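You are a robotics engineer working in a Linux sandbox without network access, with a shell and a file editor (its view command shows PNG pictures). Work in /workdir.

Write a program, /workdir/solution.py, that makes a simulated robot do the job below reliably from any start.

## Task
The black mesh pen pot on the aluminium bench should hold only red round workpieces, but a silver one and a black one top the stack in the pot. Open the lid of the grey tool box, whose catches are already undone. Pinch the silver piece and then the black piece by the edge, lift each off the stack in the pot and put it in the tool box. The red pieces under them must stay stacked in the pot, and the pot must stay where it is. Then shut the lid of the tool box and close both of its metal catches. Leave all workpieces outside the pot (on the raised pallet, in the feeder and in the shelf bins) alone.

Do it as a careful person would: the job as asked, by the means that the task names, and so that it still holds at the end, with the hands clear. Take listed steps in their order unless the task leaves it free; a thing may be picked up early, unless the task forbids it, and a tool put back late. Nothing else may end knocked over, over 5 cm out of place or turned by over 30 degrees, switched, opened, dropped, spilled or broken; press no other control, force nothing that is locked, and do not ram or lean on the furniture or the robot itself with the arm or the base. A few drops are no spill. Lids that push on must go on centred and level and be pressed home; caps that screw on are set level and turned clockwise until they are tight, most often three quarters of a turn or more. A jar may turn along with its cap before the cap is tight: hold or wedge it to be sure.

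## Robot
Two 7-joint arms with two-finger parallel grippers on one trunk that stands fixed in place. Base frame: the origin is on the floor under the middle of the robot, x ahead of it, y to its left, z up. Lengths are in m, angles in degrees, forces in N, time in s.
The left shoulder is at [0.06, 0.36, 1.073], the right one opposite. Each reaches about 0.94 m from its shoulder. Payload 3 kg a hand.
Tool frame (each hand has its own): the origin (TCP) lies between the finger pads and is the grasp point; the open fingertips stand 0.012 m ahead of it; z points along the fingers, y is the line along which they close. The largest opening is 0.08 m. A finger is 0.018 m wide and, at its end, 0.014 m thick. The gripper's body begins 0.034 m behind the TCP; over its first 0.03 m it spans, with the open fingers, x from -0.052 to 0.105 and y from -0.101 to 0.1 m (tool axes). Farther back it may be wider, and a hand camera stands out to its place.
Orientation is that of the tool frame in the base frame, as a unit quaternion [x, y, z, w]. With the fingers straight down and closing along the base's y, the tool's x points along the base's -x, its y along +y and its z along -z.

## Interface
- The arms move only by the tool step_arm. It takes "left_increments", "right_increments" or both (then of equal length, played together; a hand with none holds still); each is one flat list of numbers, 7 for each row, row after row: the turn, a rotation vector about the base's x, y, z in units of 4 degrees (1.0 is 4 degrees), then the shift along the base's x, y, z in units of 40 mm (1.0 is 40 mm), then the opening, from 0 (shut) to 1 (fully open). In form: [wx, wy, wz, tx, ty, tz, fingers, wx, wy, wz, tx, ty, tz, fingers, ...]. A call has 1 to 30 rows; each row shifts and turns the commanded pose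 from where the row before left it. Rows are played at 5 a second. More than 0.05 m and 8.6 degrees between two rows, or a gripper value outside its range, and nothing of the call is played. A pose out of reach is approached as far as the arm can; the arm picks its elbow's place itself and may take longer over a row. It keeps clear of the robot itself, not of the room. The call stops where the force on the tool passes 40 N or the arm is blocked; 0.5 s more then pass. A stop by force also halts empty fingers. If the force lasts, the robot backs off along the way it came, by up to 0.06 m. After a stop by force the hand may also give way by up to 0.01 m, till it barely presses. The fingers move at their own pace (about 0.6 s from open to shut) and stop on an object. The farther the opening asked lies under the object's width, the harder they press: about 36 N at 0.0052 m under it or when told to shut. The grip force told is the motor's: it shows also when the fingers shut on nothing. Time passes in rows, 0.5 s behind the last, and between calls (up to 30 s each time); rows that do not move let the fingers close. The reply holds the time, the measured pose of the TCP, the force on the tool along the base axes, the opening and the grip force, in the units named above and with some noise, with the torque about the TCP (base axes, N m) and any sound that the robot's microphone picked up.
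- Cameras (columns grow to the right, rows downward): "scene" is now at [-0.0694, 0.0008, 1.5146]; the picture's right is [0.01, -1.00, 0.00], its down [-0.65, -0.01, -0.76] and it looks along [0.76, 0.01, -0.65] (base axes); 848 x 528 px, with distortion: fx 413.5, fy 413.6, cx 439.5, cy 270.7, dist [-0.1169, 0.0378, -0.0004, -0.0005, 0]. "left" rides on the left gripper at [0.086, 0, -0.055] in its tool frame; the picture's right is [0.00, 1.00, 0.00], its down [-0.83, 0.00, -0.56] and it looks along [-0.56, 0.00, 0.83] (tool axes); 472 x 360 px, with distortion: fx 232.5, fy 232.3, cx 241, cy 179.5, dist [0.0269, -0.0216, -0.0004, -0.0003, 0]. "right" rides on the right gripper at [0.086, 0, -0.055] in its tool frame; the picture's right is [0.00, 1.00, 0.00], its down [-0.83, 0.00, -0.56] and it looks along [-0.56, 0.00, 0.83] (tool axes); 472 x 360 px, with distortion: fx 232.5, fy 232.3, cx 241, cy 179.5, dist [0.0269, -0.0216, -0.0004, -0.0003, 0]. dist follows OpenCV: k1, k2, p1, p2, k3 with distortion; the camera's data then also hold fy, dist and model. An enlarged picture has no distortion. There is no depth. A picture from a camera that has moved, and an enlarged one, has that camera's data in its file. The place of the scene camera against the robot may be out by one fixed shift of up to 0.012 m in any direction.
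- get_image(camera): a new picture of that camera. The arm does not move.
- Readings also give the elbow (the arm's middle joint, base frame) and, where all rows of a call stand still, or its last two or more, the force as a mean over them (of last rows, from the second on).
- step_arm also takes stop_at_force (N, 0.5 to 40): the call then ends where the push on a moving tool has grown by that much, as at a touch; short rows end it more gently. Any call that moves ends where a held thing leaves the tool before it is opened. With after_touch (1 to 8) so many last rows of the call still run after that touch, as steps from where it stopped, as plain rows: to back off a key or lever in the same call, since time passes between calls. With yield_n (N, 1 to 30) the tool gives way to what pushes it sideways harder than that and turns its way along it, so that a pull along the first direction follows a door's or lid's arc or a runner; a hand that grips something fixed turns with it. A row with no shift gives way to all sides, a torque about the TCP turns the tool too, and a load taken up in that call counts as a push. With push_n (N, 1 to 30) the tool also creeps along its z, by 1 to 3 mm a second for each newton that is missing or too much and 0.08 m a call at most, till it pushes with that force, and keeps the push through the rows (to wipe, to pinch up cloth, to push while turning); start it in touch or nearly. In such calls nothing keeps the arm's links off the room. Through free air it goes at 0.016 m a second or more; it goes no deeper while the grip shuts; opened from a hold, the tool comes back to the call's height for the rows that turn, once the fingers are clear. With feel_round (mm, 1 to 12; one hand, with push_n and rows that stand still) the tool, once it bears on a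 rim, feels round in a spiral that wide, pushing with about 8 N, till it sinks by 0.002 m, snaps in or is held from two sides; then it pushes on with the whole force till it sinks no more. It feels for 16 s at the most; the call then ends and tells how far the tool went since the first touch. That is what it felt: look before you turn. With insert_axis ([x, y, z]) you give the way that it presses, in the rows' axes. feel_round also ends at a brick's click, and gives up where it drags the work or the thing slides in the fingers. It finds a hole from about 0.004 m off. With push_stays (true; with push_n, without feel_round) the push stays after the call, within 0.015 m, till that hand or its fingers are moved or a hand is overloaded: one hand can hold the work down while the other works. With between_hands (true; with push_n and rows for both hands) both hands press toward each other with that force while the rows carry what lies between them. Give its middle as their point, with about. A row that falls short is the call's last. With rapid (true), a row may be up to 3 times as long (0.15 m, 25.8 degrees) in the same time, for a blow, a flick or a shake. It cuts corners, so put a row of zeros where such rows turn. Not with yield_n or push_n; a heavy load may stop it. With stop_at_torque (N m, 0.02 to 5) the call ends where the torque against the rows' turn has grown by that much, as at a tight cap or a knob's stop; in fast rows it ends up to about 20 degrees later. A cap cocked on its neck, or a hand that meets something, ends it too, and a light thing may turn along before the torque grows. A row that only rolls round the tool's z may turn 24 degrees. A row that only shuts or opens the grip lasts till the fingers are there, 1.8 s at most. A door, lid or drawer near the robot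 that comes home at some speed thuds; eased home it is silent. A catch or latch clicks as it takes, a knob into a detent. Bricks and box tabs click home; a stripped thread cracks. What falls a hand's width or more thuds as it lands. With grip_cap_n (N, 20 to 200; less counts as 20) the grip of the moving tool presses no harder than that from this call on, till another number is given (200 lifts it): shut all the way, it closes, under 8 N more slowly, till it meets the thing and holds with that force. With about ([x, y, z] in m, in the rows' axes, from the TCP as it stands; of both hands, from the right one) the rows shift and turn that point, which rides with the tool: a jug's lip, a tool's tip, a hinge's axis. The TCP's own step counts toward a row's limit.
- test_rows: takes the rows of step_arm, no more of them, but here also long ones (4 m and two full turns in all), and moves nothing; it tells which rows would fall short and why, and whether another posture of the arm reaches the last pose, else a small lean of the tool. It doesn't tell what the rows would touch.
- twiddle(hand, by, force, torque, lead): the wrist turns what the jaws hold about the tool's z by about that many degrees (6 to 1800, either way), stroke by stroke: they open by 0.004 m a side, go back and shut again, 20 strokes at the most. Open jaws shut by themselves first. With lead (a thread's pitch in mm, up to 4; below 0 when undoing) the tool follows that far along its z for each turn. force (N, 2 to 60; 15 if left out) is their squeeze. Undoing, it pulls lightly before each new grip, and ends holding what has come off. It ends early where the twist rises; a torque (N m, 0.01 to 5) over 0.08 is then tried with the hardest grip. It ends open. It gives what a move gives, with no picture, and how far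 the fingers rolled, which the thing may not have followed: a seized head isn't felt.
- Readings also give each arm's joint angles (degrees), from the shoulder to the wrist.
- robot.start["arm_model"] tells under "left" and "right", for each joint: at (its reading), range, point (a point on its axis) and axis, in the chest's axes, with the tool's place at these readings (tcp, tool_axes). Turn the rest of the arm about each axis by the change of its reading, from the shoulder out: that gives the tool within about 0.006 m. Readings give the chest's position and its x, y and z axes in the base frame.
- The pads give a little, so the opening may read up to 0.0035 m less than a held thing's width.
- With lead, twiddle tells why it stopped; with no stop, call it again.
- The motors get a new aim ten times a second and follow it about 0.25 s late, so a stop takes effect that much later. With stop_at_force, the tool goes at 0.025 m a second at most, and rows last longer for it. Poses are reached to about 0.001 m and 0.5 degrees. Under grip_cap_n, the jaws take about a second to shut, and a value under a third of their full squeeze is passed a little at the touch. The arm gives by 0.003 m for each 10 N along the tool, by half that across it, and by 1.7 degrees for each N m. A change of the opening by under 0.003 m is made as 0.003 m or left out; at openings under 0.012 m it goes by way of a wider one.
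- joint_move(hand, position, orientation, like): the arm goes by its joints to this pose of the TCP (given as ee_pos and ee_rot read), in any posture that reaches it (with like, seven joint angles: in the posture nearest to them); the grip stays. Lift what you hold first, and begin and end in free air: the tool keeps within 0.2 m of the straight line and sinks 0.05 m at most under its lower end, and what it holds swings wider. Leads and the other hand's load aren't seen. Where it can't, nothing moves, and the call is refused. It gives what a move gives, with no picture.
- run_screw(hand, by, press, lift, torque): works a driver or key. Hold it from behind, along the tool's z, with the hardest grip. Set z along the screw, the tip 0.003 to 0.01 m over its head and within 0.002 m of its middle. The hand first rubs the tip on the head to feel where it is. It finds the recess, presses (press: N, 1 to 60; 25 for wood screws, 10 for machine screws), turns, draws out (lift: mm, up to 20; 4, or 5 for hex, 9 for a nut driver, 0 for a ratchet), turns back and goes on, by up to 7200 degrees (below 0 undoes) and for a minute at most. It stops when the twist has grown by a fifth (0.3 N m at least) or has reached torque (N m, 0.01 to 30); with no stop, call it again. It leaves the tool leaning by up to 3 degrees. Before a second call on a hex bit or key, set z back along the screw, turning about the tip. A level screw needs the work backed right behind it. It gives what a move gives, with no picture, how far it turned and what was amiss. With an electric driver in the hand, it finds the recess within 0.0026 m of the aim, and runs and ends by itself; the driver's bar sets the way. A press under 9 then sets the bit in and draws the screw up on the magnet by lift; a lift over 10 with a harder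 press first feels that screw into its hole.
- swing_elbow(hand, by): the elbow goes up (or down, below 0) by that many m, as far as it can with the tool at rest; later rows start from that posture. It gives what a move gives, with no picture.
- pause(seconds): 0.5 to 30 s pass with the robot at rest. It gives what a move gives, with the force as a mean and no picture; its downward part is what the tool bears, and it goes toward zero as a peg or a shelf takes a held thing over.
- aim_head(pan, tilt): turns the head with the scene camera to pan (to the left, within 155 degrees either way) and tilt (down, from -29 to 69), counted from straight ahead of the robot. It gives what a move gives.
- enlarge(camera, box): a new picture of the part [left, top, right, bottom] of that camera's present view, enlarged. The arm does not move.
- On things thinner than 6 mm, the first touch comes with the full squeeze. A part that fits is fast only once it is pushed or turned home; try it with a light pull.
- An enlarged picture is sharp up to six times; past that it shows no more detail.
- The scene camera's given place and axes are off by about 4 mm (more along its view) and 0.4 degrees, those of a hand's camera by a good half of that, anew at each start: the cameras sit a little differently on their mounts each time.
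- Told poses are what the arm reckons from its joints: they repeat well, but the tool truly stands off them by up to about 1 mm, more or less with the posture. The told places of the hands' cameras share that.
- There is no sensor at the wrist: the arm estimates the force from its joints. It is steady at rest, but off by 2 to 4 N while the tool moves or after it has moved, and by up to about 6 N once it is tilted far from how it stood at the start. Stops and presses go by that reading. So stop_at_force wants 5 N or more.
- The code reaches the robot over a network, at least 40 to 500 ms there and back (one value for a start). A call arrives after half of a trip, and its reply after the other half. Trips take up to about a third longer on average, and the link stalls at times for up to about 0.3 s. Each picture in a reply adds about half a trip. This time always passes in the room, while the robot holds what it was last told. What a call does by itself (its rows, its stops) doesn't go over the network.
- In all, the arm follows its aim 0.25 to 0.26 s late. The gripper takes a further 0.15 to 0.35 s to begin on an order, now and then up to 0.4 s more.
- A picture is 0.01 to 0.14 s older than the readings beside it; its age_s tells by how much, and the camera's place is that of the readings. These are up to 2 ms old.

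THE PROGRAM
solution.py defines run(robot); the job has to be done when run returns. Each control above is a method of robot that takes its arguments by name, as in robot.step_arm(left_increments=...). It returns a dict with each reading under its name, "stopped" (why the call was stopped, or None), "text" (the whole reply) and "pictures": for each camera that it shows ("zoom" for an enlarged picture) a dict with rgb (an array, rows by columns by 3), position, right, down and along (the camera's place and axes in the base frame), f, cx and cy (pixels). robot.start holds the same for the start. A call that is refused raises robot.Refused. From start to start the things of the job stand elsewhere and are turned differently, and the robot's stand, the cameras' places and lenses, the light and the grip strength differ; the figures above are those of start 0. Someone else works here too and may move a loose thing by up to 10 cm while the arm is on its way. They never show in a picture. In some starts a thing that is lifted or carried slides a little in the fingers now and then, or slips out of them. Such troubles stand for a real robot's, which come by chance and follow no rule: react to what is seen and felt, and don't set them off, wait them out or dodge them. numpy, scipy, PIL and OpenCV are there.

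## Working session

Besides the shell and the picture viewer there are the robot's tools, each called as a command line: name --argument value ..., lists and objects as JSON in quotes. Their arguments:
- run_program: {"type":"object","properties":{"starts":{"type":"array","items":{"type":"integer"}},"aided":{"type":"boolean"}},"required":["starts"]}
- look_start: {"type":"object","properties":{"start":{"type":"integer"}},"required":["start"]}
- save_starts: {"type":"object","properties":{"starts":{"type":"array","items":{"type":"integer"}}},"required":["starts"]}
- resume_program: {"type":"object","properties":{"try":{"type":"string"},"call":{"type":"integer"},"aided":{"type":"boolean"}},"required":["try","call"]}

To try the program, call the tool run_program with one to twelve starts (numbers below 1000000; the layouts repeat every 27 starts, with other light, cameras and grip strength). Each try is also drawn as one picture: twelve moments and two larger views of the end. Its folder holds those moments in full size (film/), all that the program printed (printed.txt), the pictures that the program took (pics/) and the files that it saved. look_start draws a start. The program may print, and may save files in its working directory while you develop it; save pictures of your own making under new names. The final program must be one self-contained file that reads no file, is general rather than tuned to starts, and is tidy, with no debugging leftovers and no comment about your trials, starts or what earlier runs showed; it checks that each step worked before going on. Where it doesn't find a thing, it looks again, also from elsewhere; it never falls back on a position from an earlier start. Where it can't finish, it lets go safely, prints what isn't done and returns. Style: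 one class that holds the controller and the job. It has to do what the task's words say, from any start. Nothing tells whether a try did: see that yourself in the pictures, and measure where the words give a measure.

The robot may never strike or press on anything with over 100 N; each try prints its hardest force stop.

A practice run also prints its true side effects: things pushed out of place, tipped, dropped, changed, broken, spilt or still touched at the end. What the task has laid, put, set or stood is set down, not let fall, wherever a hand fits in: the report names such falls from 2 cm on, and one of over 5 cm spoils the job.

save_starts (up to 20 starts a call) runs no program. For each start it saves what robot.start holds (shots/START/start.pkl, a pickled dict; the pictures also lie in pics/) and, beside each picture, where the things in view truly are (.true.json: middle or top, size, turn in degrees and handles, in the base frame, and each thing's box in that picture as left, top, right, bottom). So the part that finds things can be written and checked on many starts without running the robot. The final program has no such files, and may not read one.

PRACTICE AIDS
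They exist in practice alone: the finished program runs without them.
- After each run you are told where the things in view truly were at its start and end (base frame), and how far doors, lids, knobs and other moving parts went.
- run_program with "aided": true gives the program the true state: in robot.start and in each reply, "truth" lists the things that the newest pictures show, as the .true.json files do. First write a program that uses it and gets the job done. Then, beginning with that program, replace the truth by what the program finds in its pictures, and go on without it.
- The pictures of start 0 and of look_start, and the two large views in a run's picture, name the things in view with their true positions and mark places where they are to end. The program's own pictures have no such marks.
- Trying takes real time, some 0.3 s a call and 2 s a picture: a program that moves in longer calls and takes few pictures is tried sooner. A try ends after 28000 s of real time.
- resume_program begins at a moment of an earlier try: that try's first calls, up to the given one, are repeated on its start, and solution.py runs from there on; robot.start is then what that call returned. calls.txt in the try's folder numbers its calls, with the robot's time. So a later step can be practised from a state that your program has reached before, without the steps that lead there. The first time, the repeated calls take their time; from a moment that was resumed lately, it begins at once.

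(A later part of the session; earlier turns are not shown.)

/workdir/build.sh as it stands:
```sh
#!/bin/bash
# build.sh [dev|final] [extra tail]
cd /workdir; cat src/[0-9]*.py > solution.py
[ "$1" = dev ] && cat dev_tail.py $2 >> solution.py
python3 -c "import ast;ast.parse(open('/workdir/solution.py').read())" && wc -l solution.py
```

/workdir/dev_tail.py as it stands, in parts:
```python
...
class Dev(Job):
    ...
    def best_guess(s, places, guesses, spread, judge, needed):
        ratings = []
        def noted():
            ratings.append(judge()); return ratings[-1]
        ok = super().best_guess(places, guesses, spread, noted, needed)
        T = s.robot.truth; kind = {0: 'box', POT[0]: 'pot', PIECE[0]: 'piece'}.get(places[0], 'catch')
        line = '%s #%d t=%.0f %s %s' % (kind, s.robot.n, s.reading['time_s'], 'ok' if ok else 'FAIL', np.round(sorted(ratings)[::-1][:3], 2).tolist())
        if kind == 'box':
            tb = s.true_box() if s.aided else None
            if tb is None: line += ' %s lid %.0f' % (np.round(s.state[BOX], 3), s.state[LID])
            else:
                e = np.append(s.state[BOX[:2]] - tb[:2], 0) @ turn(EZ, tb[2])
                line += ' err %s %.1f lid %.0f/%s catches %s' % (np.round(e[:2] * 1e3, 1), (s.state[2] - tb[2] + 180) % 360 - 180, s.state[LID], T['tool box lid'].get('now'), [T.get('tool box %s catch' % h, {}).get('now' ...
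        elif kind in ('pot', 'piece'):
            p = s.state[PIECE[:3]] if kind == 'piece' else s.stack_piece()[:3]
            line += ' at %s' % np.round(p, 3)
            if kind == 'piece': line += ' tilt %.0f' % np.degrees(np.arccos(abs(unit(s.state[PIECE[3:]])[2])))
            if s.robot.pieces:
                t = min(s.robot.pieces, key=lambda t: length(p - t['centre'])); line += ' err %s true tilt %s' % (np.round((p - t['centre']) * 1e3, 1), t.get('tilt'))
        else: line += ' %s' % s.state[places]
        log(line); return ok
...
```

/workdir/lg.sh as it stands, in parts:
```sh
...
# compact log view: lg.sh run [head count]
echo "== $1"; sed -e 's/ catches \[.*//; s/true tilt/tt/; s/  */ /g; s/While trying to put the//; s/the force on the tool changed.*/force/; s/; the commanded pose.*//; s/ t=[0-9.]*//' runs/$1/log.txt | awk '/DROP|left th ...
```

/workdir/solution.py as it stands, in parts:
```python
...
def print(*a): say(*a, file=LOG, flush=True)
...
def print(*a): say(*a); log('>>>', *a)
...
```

run_program --starts '[0,3,7,14]' --aided true

```text
start 0: the program ran to its end; ended at 207 s after 127 calls; force stops 0; side effects: none; picture: runs/023_start0/film.png
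truly, at the start (base frame, m): tool box lid middle [0.564, -0.193, 0.946], turned to -0.0 degrees (shut 0.0, open 105.0); round workpiece middle [0.58, 0.16, 0.897], turned -90.0 degrees; tool box middle [0.563, -0.195, 0.841], turned 62.0 degrees; round workpiece middle [0.58, 0.16, 0.874], turned -90.0 degrees; tool box left catch middle [0.404, -0.254, 0.861], turned to 100.0 degrees (shut 0.0, open 100.0); tool box right catch middle [0.6, -0.361, 0.861], turned to 100.0 degrees (shut 0.0, open 100.0); round workpiece middle [0.58, 0.16, 0.852], turned -90.0 degrees
truly, at the end (base frame, m): tool box lid middle [0.565, -0.189, 0.946], turned to -0.0 degrees (shut 0.0, open 105.0); round workpiece middle [0.482, -0.188, 0.795], turned -81.0 degrees; tool box middle [0.564, -0.191, 0.841], turned 62.0 degrees; round workpiece middle [0.575, -0.238, 0.795], turned -118.0 degrees; tool box left catch middle [0.414, -0.233, 0.901], turned to 0.0 degrees (shut 0.0, open 100.0); tool box right catch middle [0.611, -0.339, 0.901], turned to 0.0 degrees (shut 0.0, open 100.0); round workpiece middle [0.58, 0.16, 0.852], turned -90.0 degrees
truly, parts that move: tool box lid turns from 0 (shut) to 105 (open) degrees: -0 at the start, -0 to 105 on the way, -0 at the end; tool box left catch turns from 0 (shut) to 100 (open) degrees: 100 at the start, -0 to 100 on the way, 0 at the end; tool box right catch turns from 0 (shut) to 100 (open) degrees: 100 at the start, -0 to 100 on the way, 0 at the end; emergency stop button slides from 0 (shut) to 6 (open) mm: 0 at the start, 0 to 0 on the way, 0 at the end; TEST key slides from 0 (shut) to 2 (open) mm: -0 at the start, -0 to -0 on the way, -0 at the end; FEED key slides from 0 (shut) to 2 (open) mm: -0 at the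 start, -0 to -0 on the way, -0 at the end; main switch turns from 0 (shut) to 90 (open) degrees: 0 at the start, 0 to 0 on the way, 0 at the end; top bench drawer unit drawer slides from 0 (shut) to 455 (open) mm: 0 at the start, 0 to 0 on the way, 0 at the end
The job is done.

start 3: the program ran to its end; ended at 261 s after 161 calls; force stops 0; side effects: none; picture: runs/023_start3/film.png
truly, at the start (base frame, m): tool box lid middle [0.629, -0.106, 0.946], turned to -0.0 degrees (shut 0.0, open 105.0); round workpiece middle [0.877, 0.057, 0.897], turned -135.0 degrees; tool box middle [0.628, -0.104, 0.841], turned -47.0 degrees; round workpiece middle [0.877, 0.057, 0.874], turned -135.0 degrees; tool box left catch middle [0.624, 0.066, 0.861], turned to 100.0 degrees (shut 0.0, open 100.0); tool box right catch middle [0.459, -0.086, 0.861], turned to 100.0 degrees (shut 0.0, open 100.0); round workpiece middle [0.877, 0.057, 0.852], turned -135.0 degrees
truly, at the end (base frame, m): tool box lid middle [0.639, -0.106, 0.946], turned to -0.0 degrees (shut 0.0, open 105.0); tool box middle [0.637, -0.105, 0.841], turned -47.0 degrees; tool box left catch middle [0.647, 0.05, 0.901], turned to 0.0 degrees (shut 0.0, open 100.0); tool box right catch middle [0.482, -0.101, 0.901], turned to 0.0 degrees (shut 0.0, open 100.0); round workpiece middle [0.878, 0.056, 0.852], turned -135.0 degrees
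truly, parts that move: tool box lid turns from 0 (shut) to 105 (open) degrees: -0 at the start, -0 to 105 on the way, -0 at the end; tool box left catch turns from 0 (shut) to 100 (open) degrees: 100 at the start, -0 to 100 on the way, 0 at the end; tool box right catch turns from 0 (shut) to 100 (open) degrees: 100 at the start, -0 to 100 on the way, 0 at the end; main switch turns from 0 (shut) to 90 (open) degrees: 0 at the start, 0 to 0 on the way, 0 at the end; FEED key slides from 0 (shut) to 2 (open) mm: -0 at the start, -0 to -0 on the way, -0 at the end; TEST key slides from 0 (shut) to 2 (open) mm: -0 at the start, -0 to -0 on the way, -0 at the end; emergency stop button slides from 0 (shut) to 6 (open) mm: 0 at the start, 0 to 0 on the way, 0 at the end; top bench drawer unit drawer slides from 0 (shut) to 455 (open) mm: 0 at the start, 0 to 0 on the way, 0 at the end
While trying to put the black piece in the box: the piece slipped from the fingers.
The job is done.

start 7: the program ran to its end; ended at 212 s after 123 calls; force stops 0; side effects: none; picture: runs/023_start7/film.png
truly, at the start (base frame, m): tool box lid middle [0.468, 0.018, 0.946], turned to -0.0 degrees (shut 0.0, open 105.0); round workpiece middle [0.48, 0.26, 0.897], turned -90.0 degrees; tool box middle [0.468, 0.02, 0.841], turned -97.0 degrees; round workpiece middle [0.48, 0.26, 0.874], turned -90.0 degrees; tool box left catch middle [0.595, 0.134, 0.861], turned to 100.0 degrees (shut 0.0, open 100.0); tool box right catch middle [0.372, 0.16, 0.861], turned to 100.0 degrees (shut 0.0, open 100.0); round workpiece middle [0.48, 0.26, 0.852], turned -90.0 degrees
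truly, at the end (base frame, m): tool box lid middle [0.471, 0.013, 0.946], turned to -0.0 degrees (shut 0.0, open 105.0); tool box middle [0.471, 0.015, 0.841], turned -96.0 degrees; tool box left catch middle [0.595, 0.109, 0.901], turned to 0.0 degrees (shut 0.0, open 100.0); tool box right catch middle [0.372, 0.134, 0.901], turned to 0.0 degrees (shut 0.0, open 100.0); round workpiece middle [0.48, 0.26, 0.852], turned -90.0 degrees
truly, parts that move: tool box lid turns from 0 (shut) to 105 (open) degrees: -0 at the start, -0 to 105 on the way, -0 at the end; tool box left catch turns from 0 (shut) to 100 (open) degrees: 100 at the start, -0 to 100 on the way, 0 at the end; tool box right catch turns from 0 (shut) to 100 (open) degrees: 100 at the start, -0 to 100 on the way, 0 at the end; emergency stop button slides from 0 (shut) to 6 (open) mm: 0 at the start, 0 to 0 on the way, 0 at the end; main switch turns from 0 (shut) to 90 (open) degrees: 0 at the start, 0 to 0 on the way, 0 at the end; FEED key slides from 0 (shut) to 2 (open) mm: -0 at the start, -0 to -0 on the way, -0 at the end; TEST key slides from 0 (shut) to 2 (open) mm: -0 at the start, -0 to -0 on the way, -0 at the end; top bench drawer unit drawer slides from 0 (shut) to 455 (open) mm: 0 at the start, 0 to 0 on the way, 0 at the end
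The job is done.

start 14: the program ran to its end; ended at 240 s after 142 calls; force stops 0; side effects: none; picture: runs/023_start14/film.png
truly, at the start (base frame, m): tool box lid middle [0.48, -0.176, 0.946], turned to -0.0 degrees (shut 0.0, open 105.0); round workpiece middle [0.48, 0.16, 0.897], turned -90.0 degrees; tool box middle [0.478, -0.177, 0.841], turned 23.0 degrees; round workpiece middle [0.48, 0.16, 0.874], turned -90.0 degrees; tool box left catch middle [0.317, -0.123, 0.861], turned to 100.0 degrees (shut 0.0, open 100.0); tool box right catch middle [0.404, -0.33, 0.861], turned to 100.0 degrees (shut 0.0, open 100.0); round workpiece middle [0.48, 0.16, 0.852], turned -90.0 degrees
truly, at the end (base frame, m): tool box lid middle [0.485, -0.172, 0.946], turned to -0.0 degrees (shut 0.0, open 105.0); tool box middle [0.483, -0.173, 0.841], turned 23.0 degrees; tool box left catch middle [0.34, -0.112, 0.901], turned to 0.0 degrees (shut 0.0, open 100.0); tool box right catch middle [0.428, -0.318, 0.901], turned to 0.0 degrees (shut 0.0, open 100.0); round workpiece middle [0.48, 0.16, 0.852], turned -90.0 degrees
truly, parts that move: tool box lid turns from 0 (shut) to 105 (open) degrees: -0 at the start, -0 to 105 on the way, -0 at the end; tool box left catch turns from 0 (shut) to 100 (open) degrees: 100 at the start, -0 to 100 on the way, 0 at the end; tool box right catch turns from 0 (shut) to 100 (open) degrees: 100 at the start, -0 to 100 on the way, 0 at the end; main switch turns from 0 (shut) to 90 (open) degrees: 0 at the start, 0 to 0 on the way, 0 at the end; FEED key slides from 0 (shut) to 2 (open) mm: -0 at the start, -0 to -0 on the way, -0 at the end; TEST key slides from 0 (shut) to 2 (open) mm: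 -0 at the start, -0 to -0 on the way, -0 at the end; emergency stop button slides from 0 (shut) to 6 (open) mm: 0 at the start, 0 to 0 on the way, 0 at the end; top bench drawer unit drawer slides from 0 (shut) to 455 (open) mm: 0 at the start, 0 to 0 on the way, 0 at the end
While trying to open the lid: the tool box is not as it was.
The job is done.
```

```bash
cd /workdir && grep -v 'follow #\|travel post' runs/023_start3/log.txt | sed -e 's/ catches \[.*//; s/true tilt/tt/; s/  */ /g; s/the force on the tool changed.*/force/; s/; the commanded pose.*//' | cut -c1-140; grep -h 'MOVED' runs/023_*/log.txt
```

```text
box #10 t=10 ok [0.81, 0.63, 0.43] err [3.8 0.1] -0.5 lid -0/-0.0
pot #10 t=10 ok [0.57] at [0.878 0.056 0.896] err [ 1.4 -1.2 -0.6] tt 0
MOVED box [ 0.015 -0.024]
PLAN lid_route right cost 1.1 [104.0, 180.0, 34.0, -5.0, 0.07] [21, 124, 179, 26]
box #16 t=22 ok [0.76, 0.16] err [3.2 1.9] -0.2 lid 0/-0.0
PLAN lid_route right cost 1.1 [104.0, 180.0, 34.0, -5.0, 0.07] [21, 123, 172, 30]
box #19 t=26 ok [0.71] err [3.1 1.9] -0.3 lid 0/-0.0
 grip #23 0.0699 22.3 at [0.5539, -0.0219, 0.9138]
box #29 t=45 ok [0.66, 0.37, 0.23] err [4.3 2.1] 0.2 lid 105/105.0
box #35 t=51 ok [0.62, 0.47, 0.26] err [4.3 2.7] -0.0 lid 105/105.0
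pot #35 t=51 ok [0.57, 0.57, 0.25] at [0.878 0.058 0.896] err [ 1.3 0.9 -0.7] tt 0
MOVED pot [-0.024 0.071]
PLAN pick_route left cost 4.4 [320.0, 16.0] [23, 128, 191, 23]
pot #40 t=64 ok [0.74, 0.2, 0.13] at [0.876 0.058 0.896] err [-0.8 0.6 -0.8] tt 0
piece #40 t=64 ok [0.44] at [0.877 0.056 0.896] tilt 0 err [ 0.1 -0.6 -1.2] tt 0
PLAN pick_route left cost 7.8 [332.059, 24.0] [20, 98, 190, 12]
pot #43 t=69 ok [0.71, 0.7, 0.21] at [0.876 0.057 0.896] err [-0.9 0.1 -0.8] tt 0
piece #43 t=69 ok [0.51] at [0.876 0.057 0.896] tilt 0 err [-0.8 -0.1 -0.5] tt 0
pot #47 t=72 ok [0.68, 0.68, 0.23] at [0.876 0.057 0.896] err [-0.9 -0.4 -0.8] tt 0
piece #47 t=72 ok [0.56] at [0.877 0.056 0.896] tilt 1 err [ 0.4 -0.7 -0.8] tt 0
 grip #50 0.0392 21.7 at [0.8768, 0.0554, 0.9034]
piece #52 t=80 ok [0.62, 0.55, 0.29] at [0.852 0.07 0.963] tilt 0 err [ 0.2 -0.8 0.1] tt 0
 HOLD [2.3 0.1 5.8] slid -0.3
PLAN stow_route left cost 3.9 [0.04, 0.075, 0.0, 8.0, 0.0] [8, 42, 189, 26]
box #56 t=84 ok [0.7] err [4.4 2.3] -0.0 lid 105/105.0
piece #56 t=84 ok [0.64, 0.6, 0.6] at [ 0.713 -0.078 0.948] tilt 16 err [-0.5 0.2 -0.3] tt 15
 HOLD [2. 0.1 5.9] slid 0.1
 #58 step_arm t=90.5 stopped in row 8 (left hand): force
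piece #62 t=95 ok [0.81, 0.4, 0.39] at [ 0.72 -0.084 0.794] tilt 1 err [ 0.3 -0.2 -0.8] tt 0
MOVED pot [-0.019 0.052]
PLAN pick_route left cost 4.5 [340.0, 16.0] [22, 105, 190, 21]
pot #66 t=102 ok [0.74, 0.25, 0.15] at [0.877 0.057 0.874] err [-0.5 -0.2 -0.3] tt 0
piece #66 t=102 ok [0.66] at [0.877 0.056 0.874] tilt 1 err [ 0.5 -1.2 -0.4] tt 0
PLAN pick_route left cost 7.7 [332.743, 24.0] [15, 87, 190, 11]
pot #69 t=107 ok [0.71, 0.71, 0.28] at [0.876 0.057 0.874] err [-0.7 -0.2 -0.3] tt 0
piece #69 t=107 ok [0.76] at [0.878 0.056 0.873] tilt 0 err [ 1. -0.9 -0.7] tt 0
pot #72 t=109 ok [0.64, 0.64, 0.28] at [0.876 0.057 0.874] err [-0.6 0. -0.3] tt 0
piece #72 t=109 ok [0.7] at [0.878 0.056 0.874] tilt 1 err [ 1.2 -1.2 -0.5] tt 0
 #74 step_arm t=112.8 stopped in row 9 (left hand): force
 grip #76 0.0389 21.7 at [0.8769, 0.0559, 0.8935]
piece #78 t=118 ok [0.77, 0.76, 0.33] at [0.854 0.069 0.941] tilt 0 err [ 0.9 -1. -0.3] tt 0
 HOLD [ 6.4 0.2 17.8] slid 0.6
PLAN stow_route left cost 2.9 [-0.04, -0.075, 180.0, 16.0, 0.0] [5, 79, 191, 20]
 #82 joint_move t=127.0 heard: thud / stopped (left hand): the held thing left the tool
 grip #83 0.0 17.5 at [0.5936, -0.1305, 0.9938]
>>> While trying to put the black piece in the box: the piece slipped from the fingers.
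box #89 t=135 ok [0.67, 0.47, 0.24] err [4.2 2.6] 0.0 lid 105/105.0
pot #89 t=135 ok [0.61, 0.61, 0.6] at [0.879 0.057 0.851] err [ 0.8 1.3 -0.8] tt 0
 inspect [ 0.59 -0.13 0.794] 0.08 1
piece #96 t=146 FAIL [0.28, 0.26, 0.25] at [0.854 0.069 0.941] tilt 1 err [-24.1 13. 88.7] tt 0
 inspect [ 0.67 -0.13 0.794] 0.08 1
piece #98 t=151 ok [0.51, 0.44, 0.3] at [ 0.617 -0.138 0.793] tilt 1 err [ 2.7 -0.4 -2.2] tt 0
piece #101 t=160 ok [0.58, 0.42, 0.41] at [ 0.616 -0.139 0.793] tilt 1 err [ 1.8 -0.6 -2.4] tt 0
PLAN pick_route right cost 5.4 [-89.526, 8.0] [8, 35, 177, 18]
piece #105 t=170 ok [0.65] at [ 0.615 -0.139 0.793] tilt 1 err [ 1.2 -1.3 -2.1] tt 0
piece #109 t=173 ok [0.73] at [ 0.615 -0.14 0.794] tilt 2 err [ 1. -1.5 -1.3] tt 0
 grip #112 0.0396 22.7 at [0.6153, -0.141, 0.7993]
piece #114 t=180 ok [0.72, 0.71, 0.48] at [ 0.614 -0.129 0.868] tilt 3 err [ 0.3 -1.2 -1.2] tt 0
 HOLD [ 1.7 -0.2 4.4] slid -0.6
PLAN stow_route right cost 1.8 [-0.04, -0.03, 180.0, 8.0, 0.0] [8, 55, 195, 59]
box #120 t=190 ok [0.82] err [4.9 2.5] 0.0 lid 105/105.0
piece #120 t=190 ok [0.59, 0.55, 0.23] at [ 0.597 -0.104 0.944] tilt 1 err [ 1.5 -0.7 -0.8] tt 0
 HOLD [ 2.2 -1.1 3.9] slid -0.4
 #122 step_arm t=196.7 stopped in row 8 (right hand): force
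piece #126 t=201 ok [0.69, 0.37, 0.36] at [ 0.59 -0.097 0.794] tilt 1 err [ 1.8 -0.1 -1.2] tt 0
PLAN lid_route right cost 1.2 [0.0, 180.0, 34.0, -5.0, 0.07] [21, 124, 187, 17]
box #131 t=206 ok [0.71] err [3.9 1.8] 0.3 lid 105/105.0
 grip #135 0.0699 21.9 at [0.7427, -0.224, 1.1136]
box #141 t=226 ok [0.7, 0.4, 0.26] err [3.9 1. ] 0.2 lid 0/-0.0
PLAN catch_route right cost 1.3 [4.0, -145.0, 41.0, 0.0, 0.0] [18, 119, 152, 45]
box #144 t=230 ok [0.78, 0.14] err [3.7 0.4] -0.0 lid 0/-0.0
 grip #145 0.0 17.2 at [0.5673, 0.1312, 0.8994]
 #148 step_arm t=240.2 heard: click
PLAN catch_route right cost 1.4 [5.0, -145.0, 41.0, 0.0, 0.0] [18, 111, 142, 38]
box #153 t=245 ok [0.75] err [3.1 0.8] -0.1 lid 0/-0.0
 #156 step_arm t=253.8 heard: click
>>> The job is done.
END t=261 calls 161 cpu 62
MOVED box [0.024 0.009]
MOVED pot [ 0.011 -0.057]
MOVED pot [ 0.045 -0.005]
MOVED box [-0.044  0.014]
MOVED pot [ 0.051 -0.041]
MOVED pot [0.04  0.027]
MOVED box [ 0.015 -0.024]
MOVED pot [-0.024  0.071]
MOVED pot [-0.019  0.052]
MOVED box [0.017 0.013]
MOVED pot [-0.041 -0.025]
MOVED pot [ 0.051 -0.036]
```

```bash
cd /workdir && ./build.sh final && awk 'length>120{print FILENAME": "FNR": "length}' src/*.py | wc -l && awk 'length>120{print FILENAME":"FNR": "$0}' src/*.py; python3 - <<'EOF'
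import ast,re,collections
s=open('/workdir/solution.py').read(); t=ast.parse(s)
names=collections.Counter(re.findall(r'[A-Za-z_][A-Za-z_0-9]*',s))
for n in ast.walk(t):
    if isinstance(n,ast.FunctionDef):
        if names[n.name]<2: print('unused fn',n.name)
        used={x.id for x in ast.walk(n) if isinstance(x,ast.Name) and isinstance(x.ctx,ast.Load)}
        for a in n.args.args:
            if a.arg not in used and a.arg!='self': print('unused arg',n.name,a.arg)
        for x in ast.walk(n):
            if isinstance(x,ast.Name) and isinstance(x.ctx,ast.Store) and x.id not in used and x.id!='_': print('unused var',n.name,x.id)
    if isinstance(n,ast.Name) and isinstance(n.ctx,ast.Store) and n.id.isupper() and names[n.id]<2: print('unused const',n.id)
print([n.name for n in ast.walk(t) if isinstance(n,ast.FunctionDef) and not ast.get_docstring(n)])
EOF
```

```text
1438 solution.py
23
src/30_see.py:191:             marks += [self.line('lid', (0.007 * side, -0.07, HANDLE_TOP - 0.006), (0.007 * side, 0.07, HANDLE_TOP - 0.006),
src/40_arm.py:85:         balls = [(shoulder - 0.25 * EZ, 0.09), (shoulder - 0.13 * EZ, 0.075), ((shoulder + upper) / 2, 0.07), (upper, 0.065)]
src/40_arm.py:86:         balls += [(joint + side * 0.055 * axes[..., j, :], 0.07) for joint, j in ((shoulder, 1), (elbow, 3)) for side in (-1, 1)]
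src/40_arm.py:98:             balls += [place_balls(HAND_BALLS, point, axes), self.arm_balls(hand, *self.chain(hand, self.joints(hand))[2:])]
src/40_arm.py:178:                 path[:, k], miss[:, k] = self.reach(hand, path[:, k + np.sign(middle - k)], points[way, k], axes[way, k], 3)
src/40_arm.py:187:             own_gaps = self.robot_gap(hand, np.concatenate([links, place_balls(HAND_HULL, tcp, tool)], -2)[:, ::2]).min(1)
src/40_arm.py:193:             plans += [Record(hand=hand, choice=choices[free[way[i]]], path=path[i], cost=total[i], info=(gaps[free[way[i]]]*1e3, link_gaps[i]*1e3, own_gaps[i]*1e3, margin[i]))
src/50_routes.py:21:         cost = ((lean_shut - 38) / 25) ** 2 + (max(lean_open + 15, 0) / 25) ** 2 + 0.3 * (roll != 0) + 15 * (0.07 - standoff)
src/50_routes.py:58:         hold = Record(middle=(middle - grip) @ axes, axis=axis @ axes, width=2 * PIECE_RADIUS if skew < 45 else PIECE_HEIGHT)
src/50_routes.py:63:                       cost=(lean / 14) ** 2 + (min(skew, 93 - skew) / 6) ** 2, on_rim=in_pot and rest > middle[2] - 0.008)
src/50_routes.py:83:         cost = ((np.degrees(np.arccos(min(-sight[2], 1))) - 22) / 15) ** 2 + 8 * shortfall(length(unit(away_from - target) + sight), 0.9)
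src/50_routes.py:84:         blockers = self.pot_balls() if self.pot_found and length(target[:2] - self.state[POT]) > POT_RADIUS else MAST_BALLS
src/50_routes.py:87:         return Record(points=(eye - axes @ LENS)[None], axes=axes[None], opening=FULL_WIDTH, touches=(), lid=None, cost=cost)
src/50_routes.py:90:         choices = list(itertools.product([end], (0, 180), (22, 28, 34, 41, 50), (-50, -35, -20, -5, 8, 18), (0.07, 0.04)))
src/50_routes.py:103:         choices = list(itertools.product([hold], (-0.055, -0.04, -0.025, -0.01, 0.01, 0.025, 0.04), (-0.075, -0.03, 0.03, 0.075),
src/70_look.py:4:         return [self.read_picture(camera, self.robot.get_image(camera=camera)['pictures'][camera]) for camera in cameras]
src/70_look.py:56:         return np.stack(np.broadcast_arrays(WORK_MIDDLE[0] + ticks[:, None], WORK_MIDDLE[1] + ticks, self.state[BENCH]), -1)
src/70_look.py:118:             return 0.6 * rough + 0.05 * slanted + ((red > RED_TINT) | (level < least_level) | ~self.room_for_piece(middles))
src/70_look.py:146:             poses += [(*place, middle, np.sin(tilt) * np.cos(yaw), np.sin(tilt) * np.sin(yaw), np.cos(tilt)) for yaw in yaws]
src/70_look.py:174:         if not (shots and self.spot_piece(shots, self.resting_poses(place[:2], levels, tilts), reach, 0.33, least_level)):
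src/70_look.py:183:             if self.inspect(self.look_at(top, 0.2), top, 0.035, levels, least_level=SILVER_LEVEL * (colour == 'silver')):
src/70_look.py:228:         self.search('the tool box', lambda views: self.find_box(views, lids), shots, self.state[BOX[:2]] if self.box_found else None)
src/70_look.py:255:         guesses = [np.append(point + axes @ hold.middle - slid * EZ, axes @ hold.axis) for slid in np.arange(0, 0.021, 0.002)]
unused fn __init__
unused arg front_marks shot
unused var search_box vote
unused var search_box vote
unused var search_box vote
unused var postures joint_axes
unused arg watch _
['length', 'unit', 'apply', 'run', '__init__', 'catch_pivot', 'on_pot', 'rectangle', 'catch_marks', 'box_marks', 'only', 'read_picture', 'sample', 'read_arm', 'pose', 'joints', 'finger_balls', 'pot_balls', 'stack_top', 'lid_plans', 'catch_plans', 'view_plans', 'stow_plans', 'park', 'look', 'bench_grid', 'begin', 'work', 'walls', 'gather', 'judge', 'judge', 'likeness', 'flaws', 'judge', 'watch']
```

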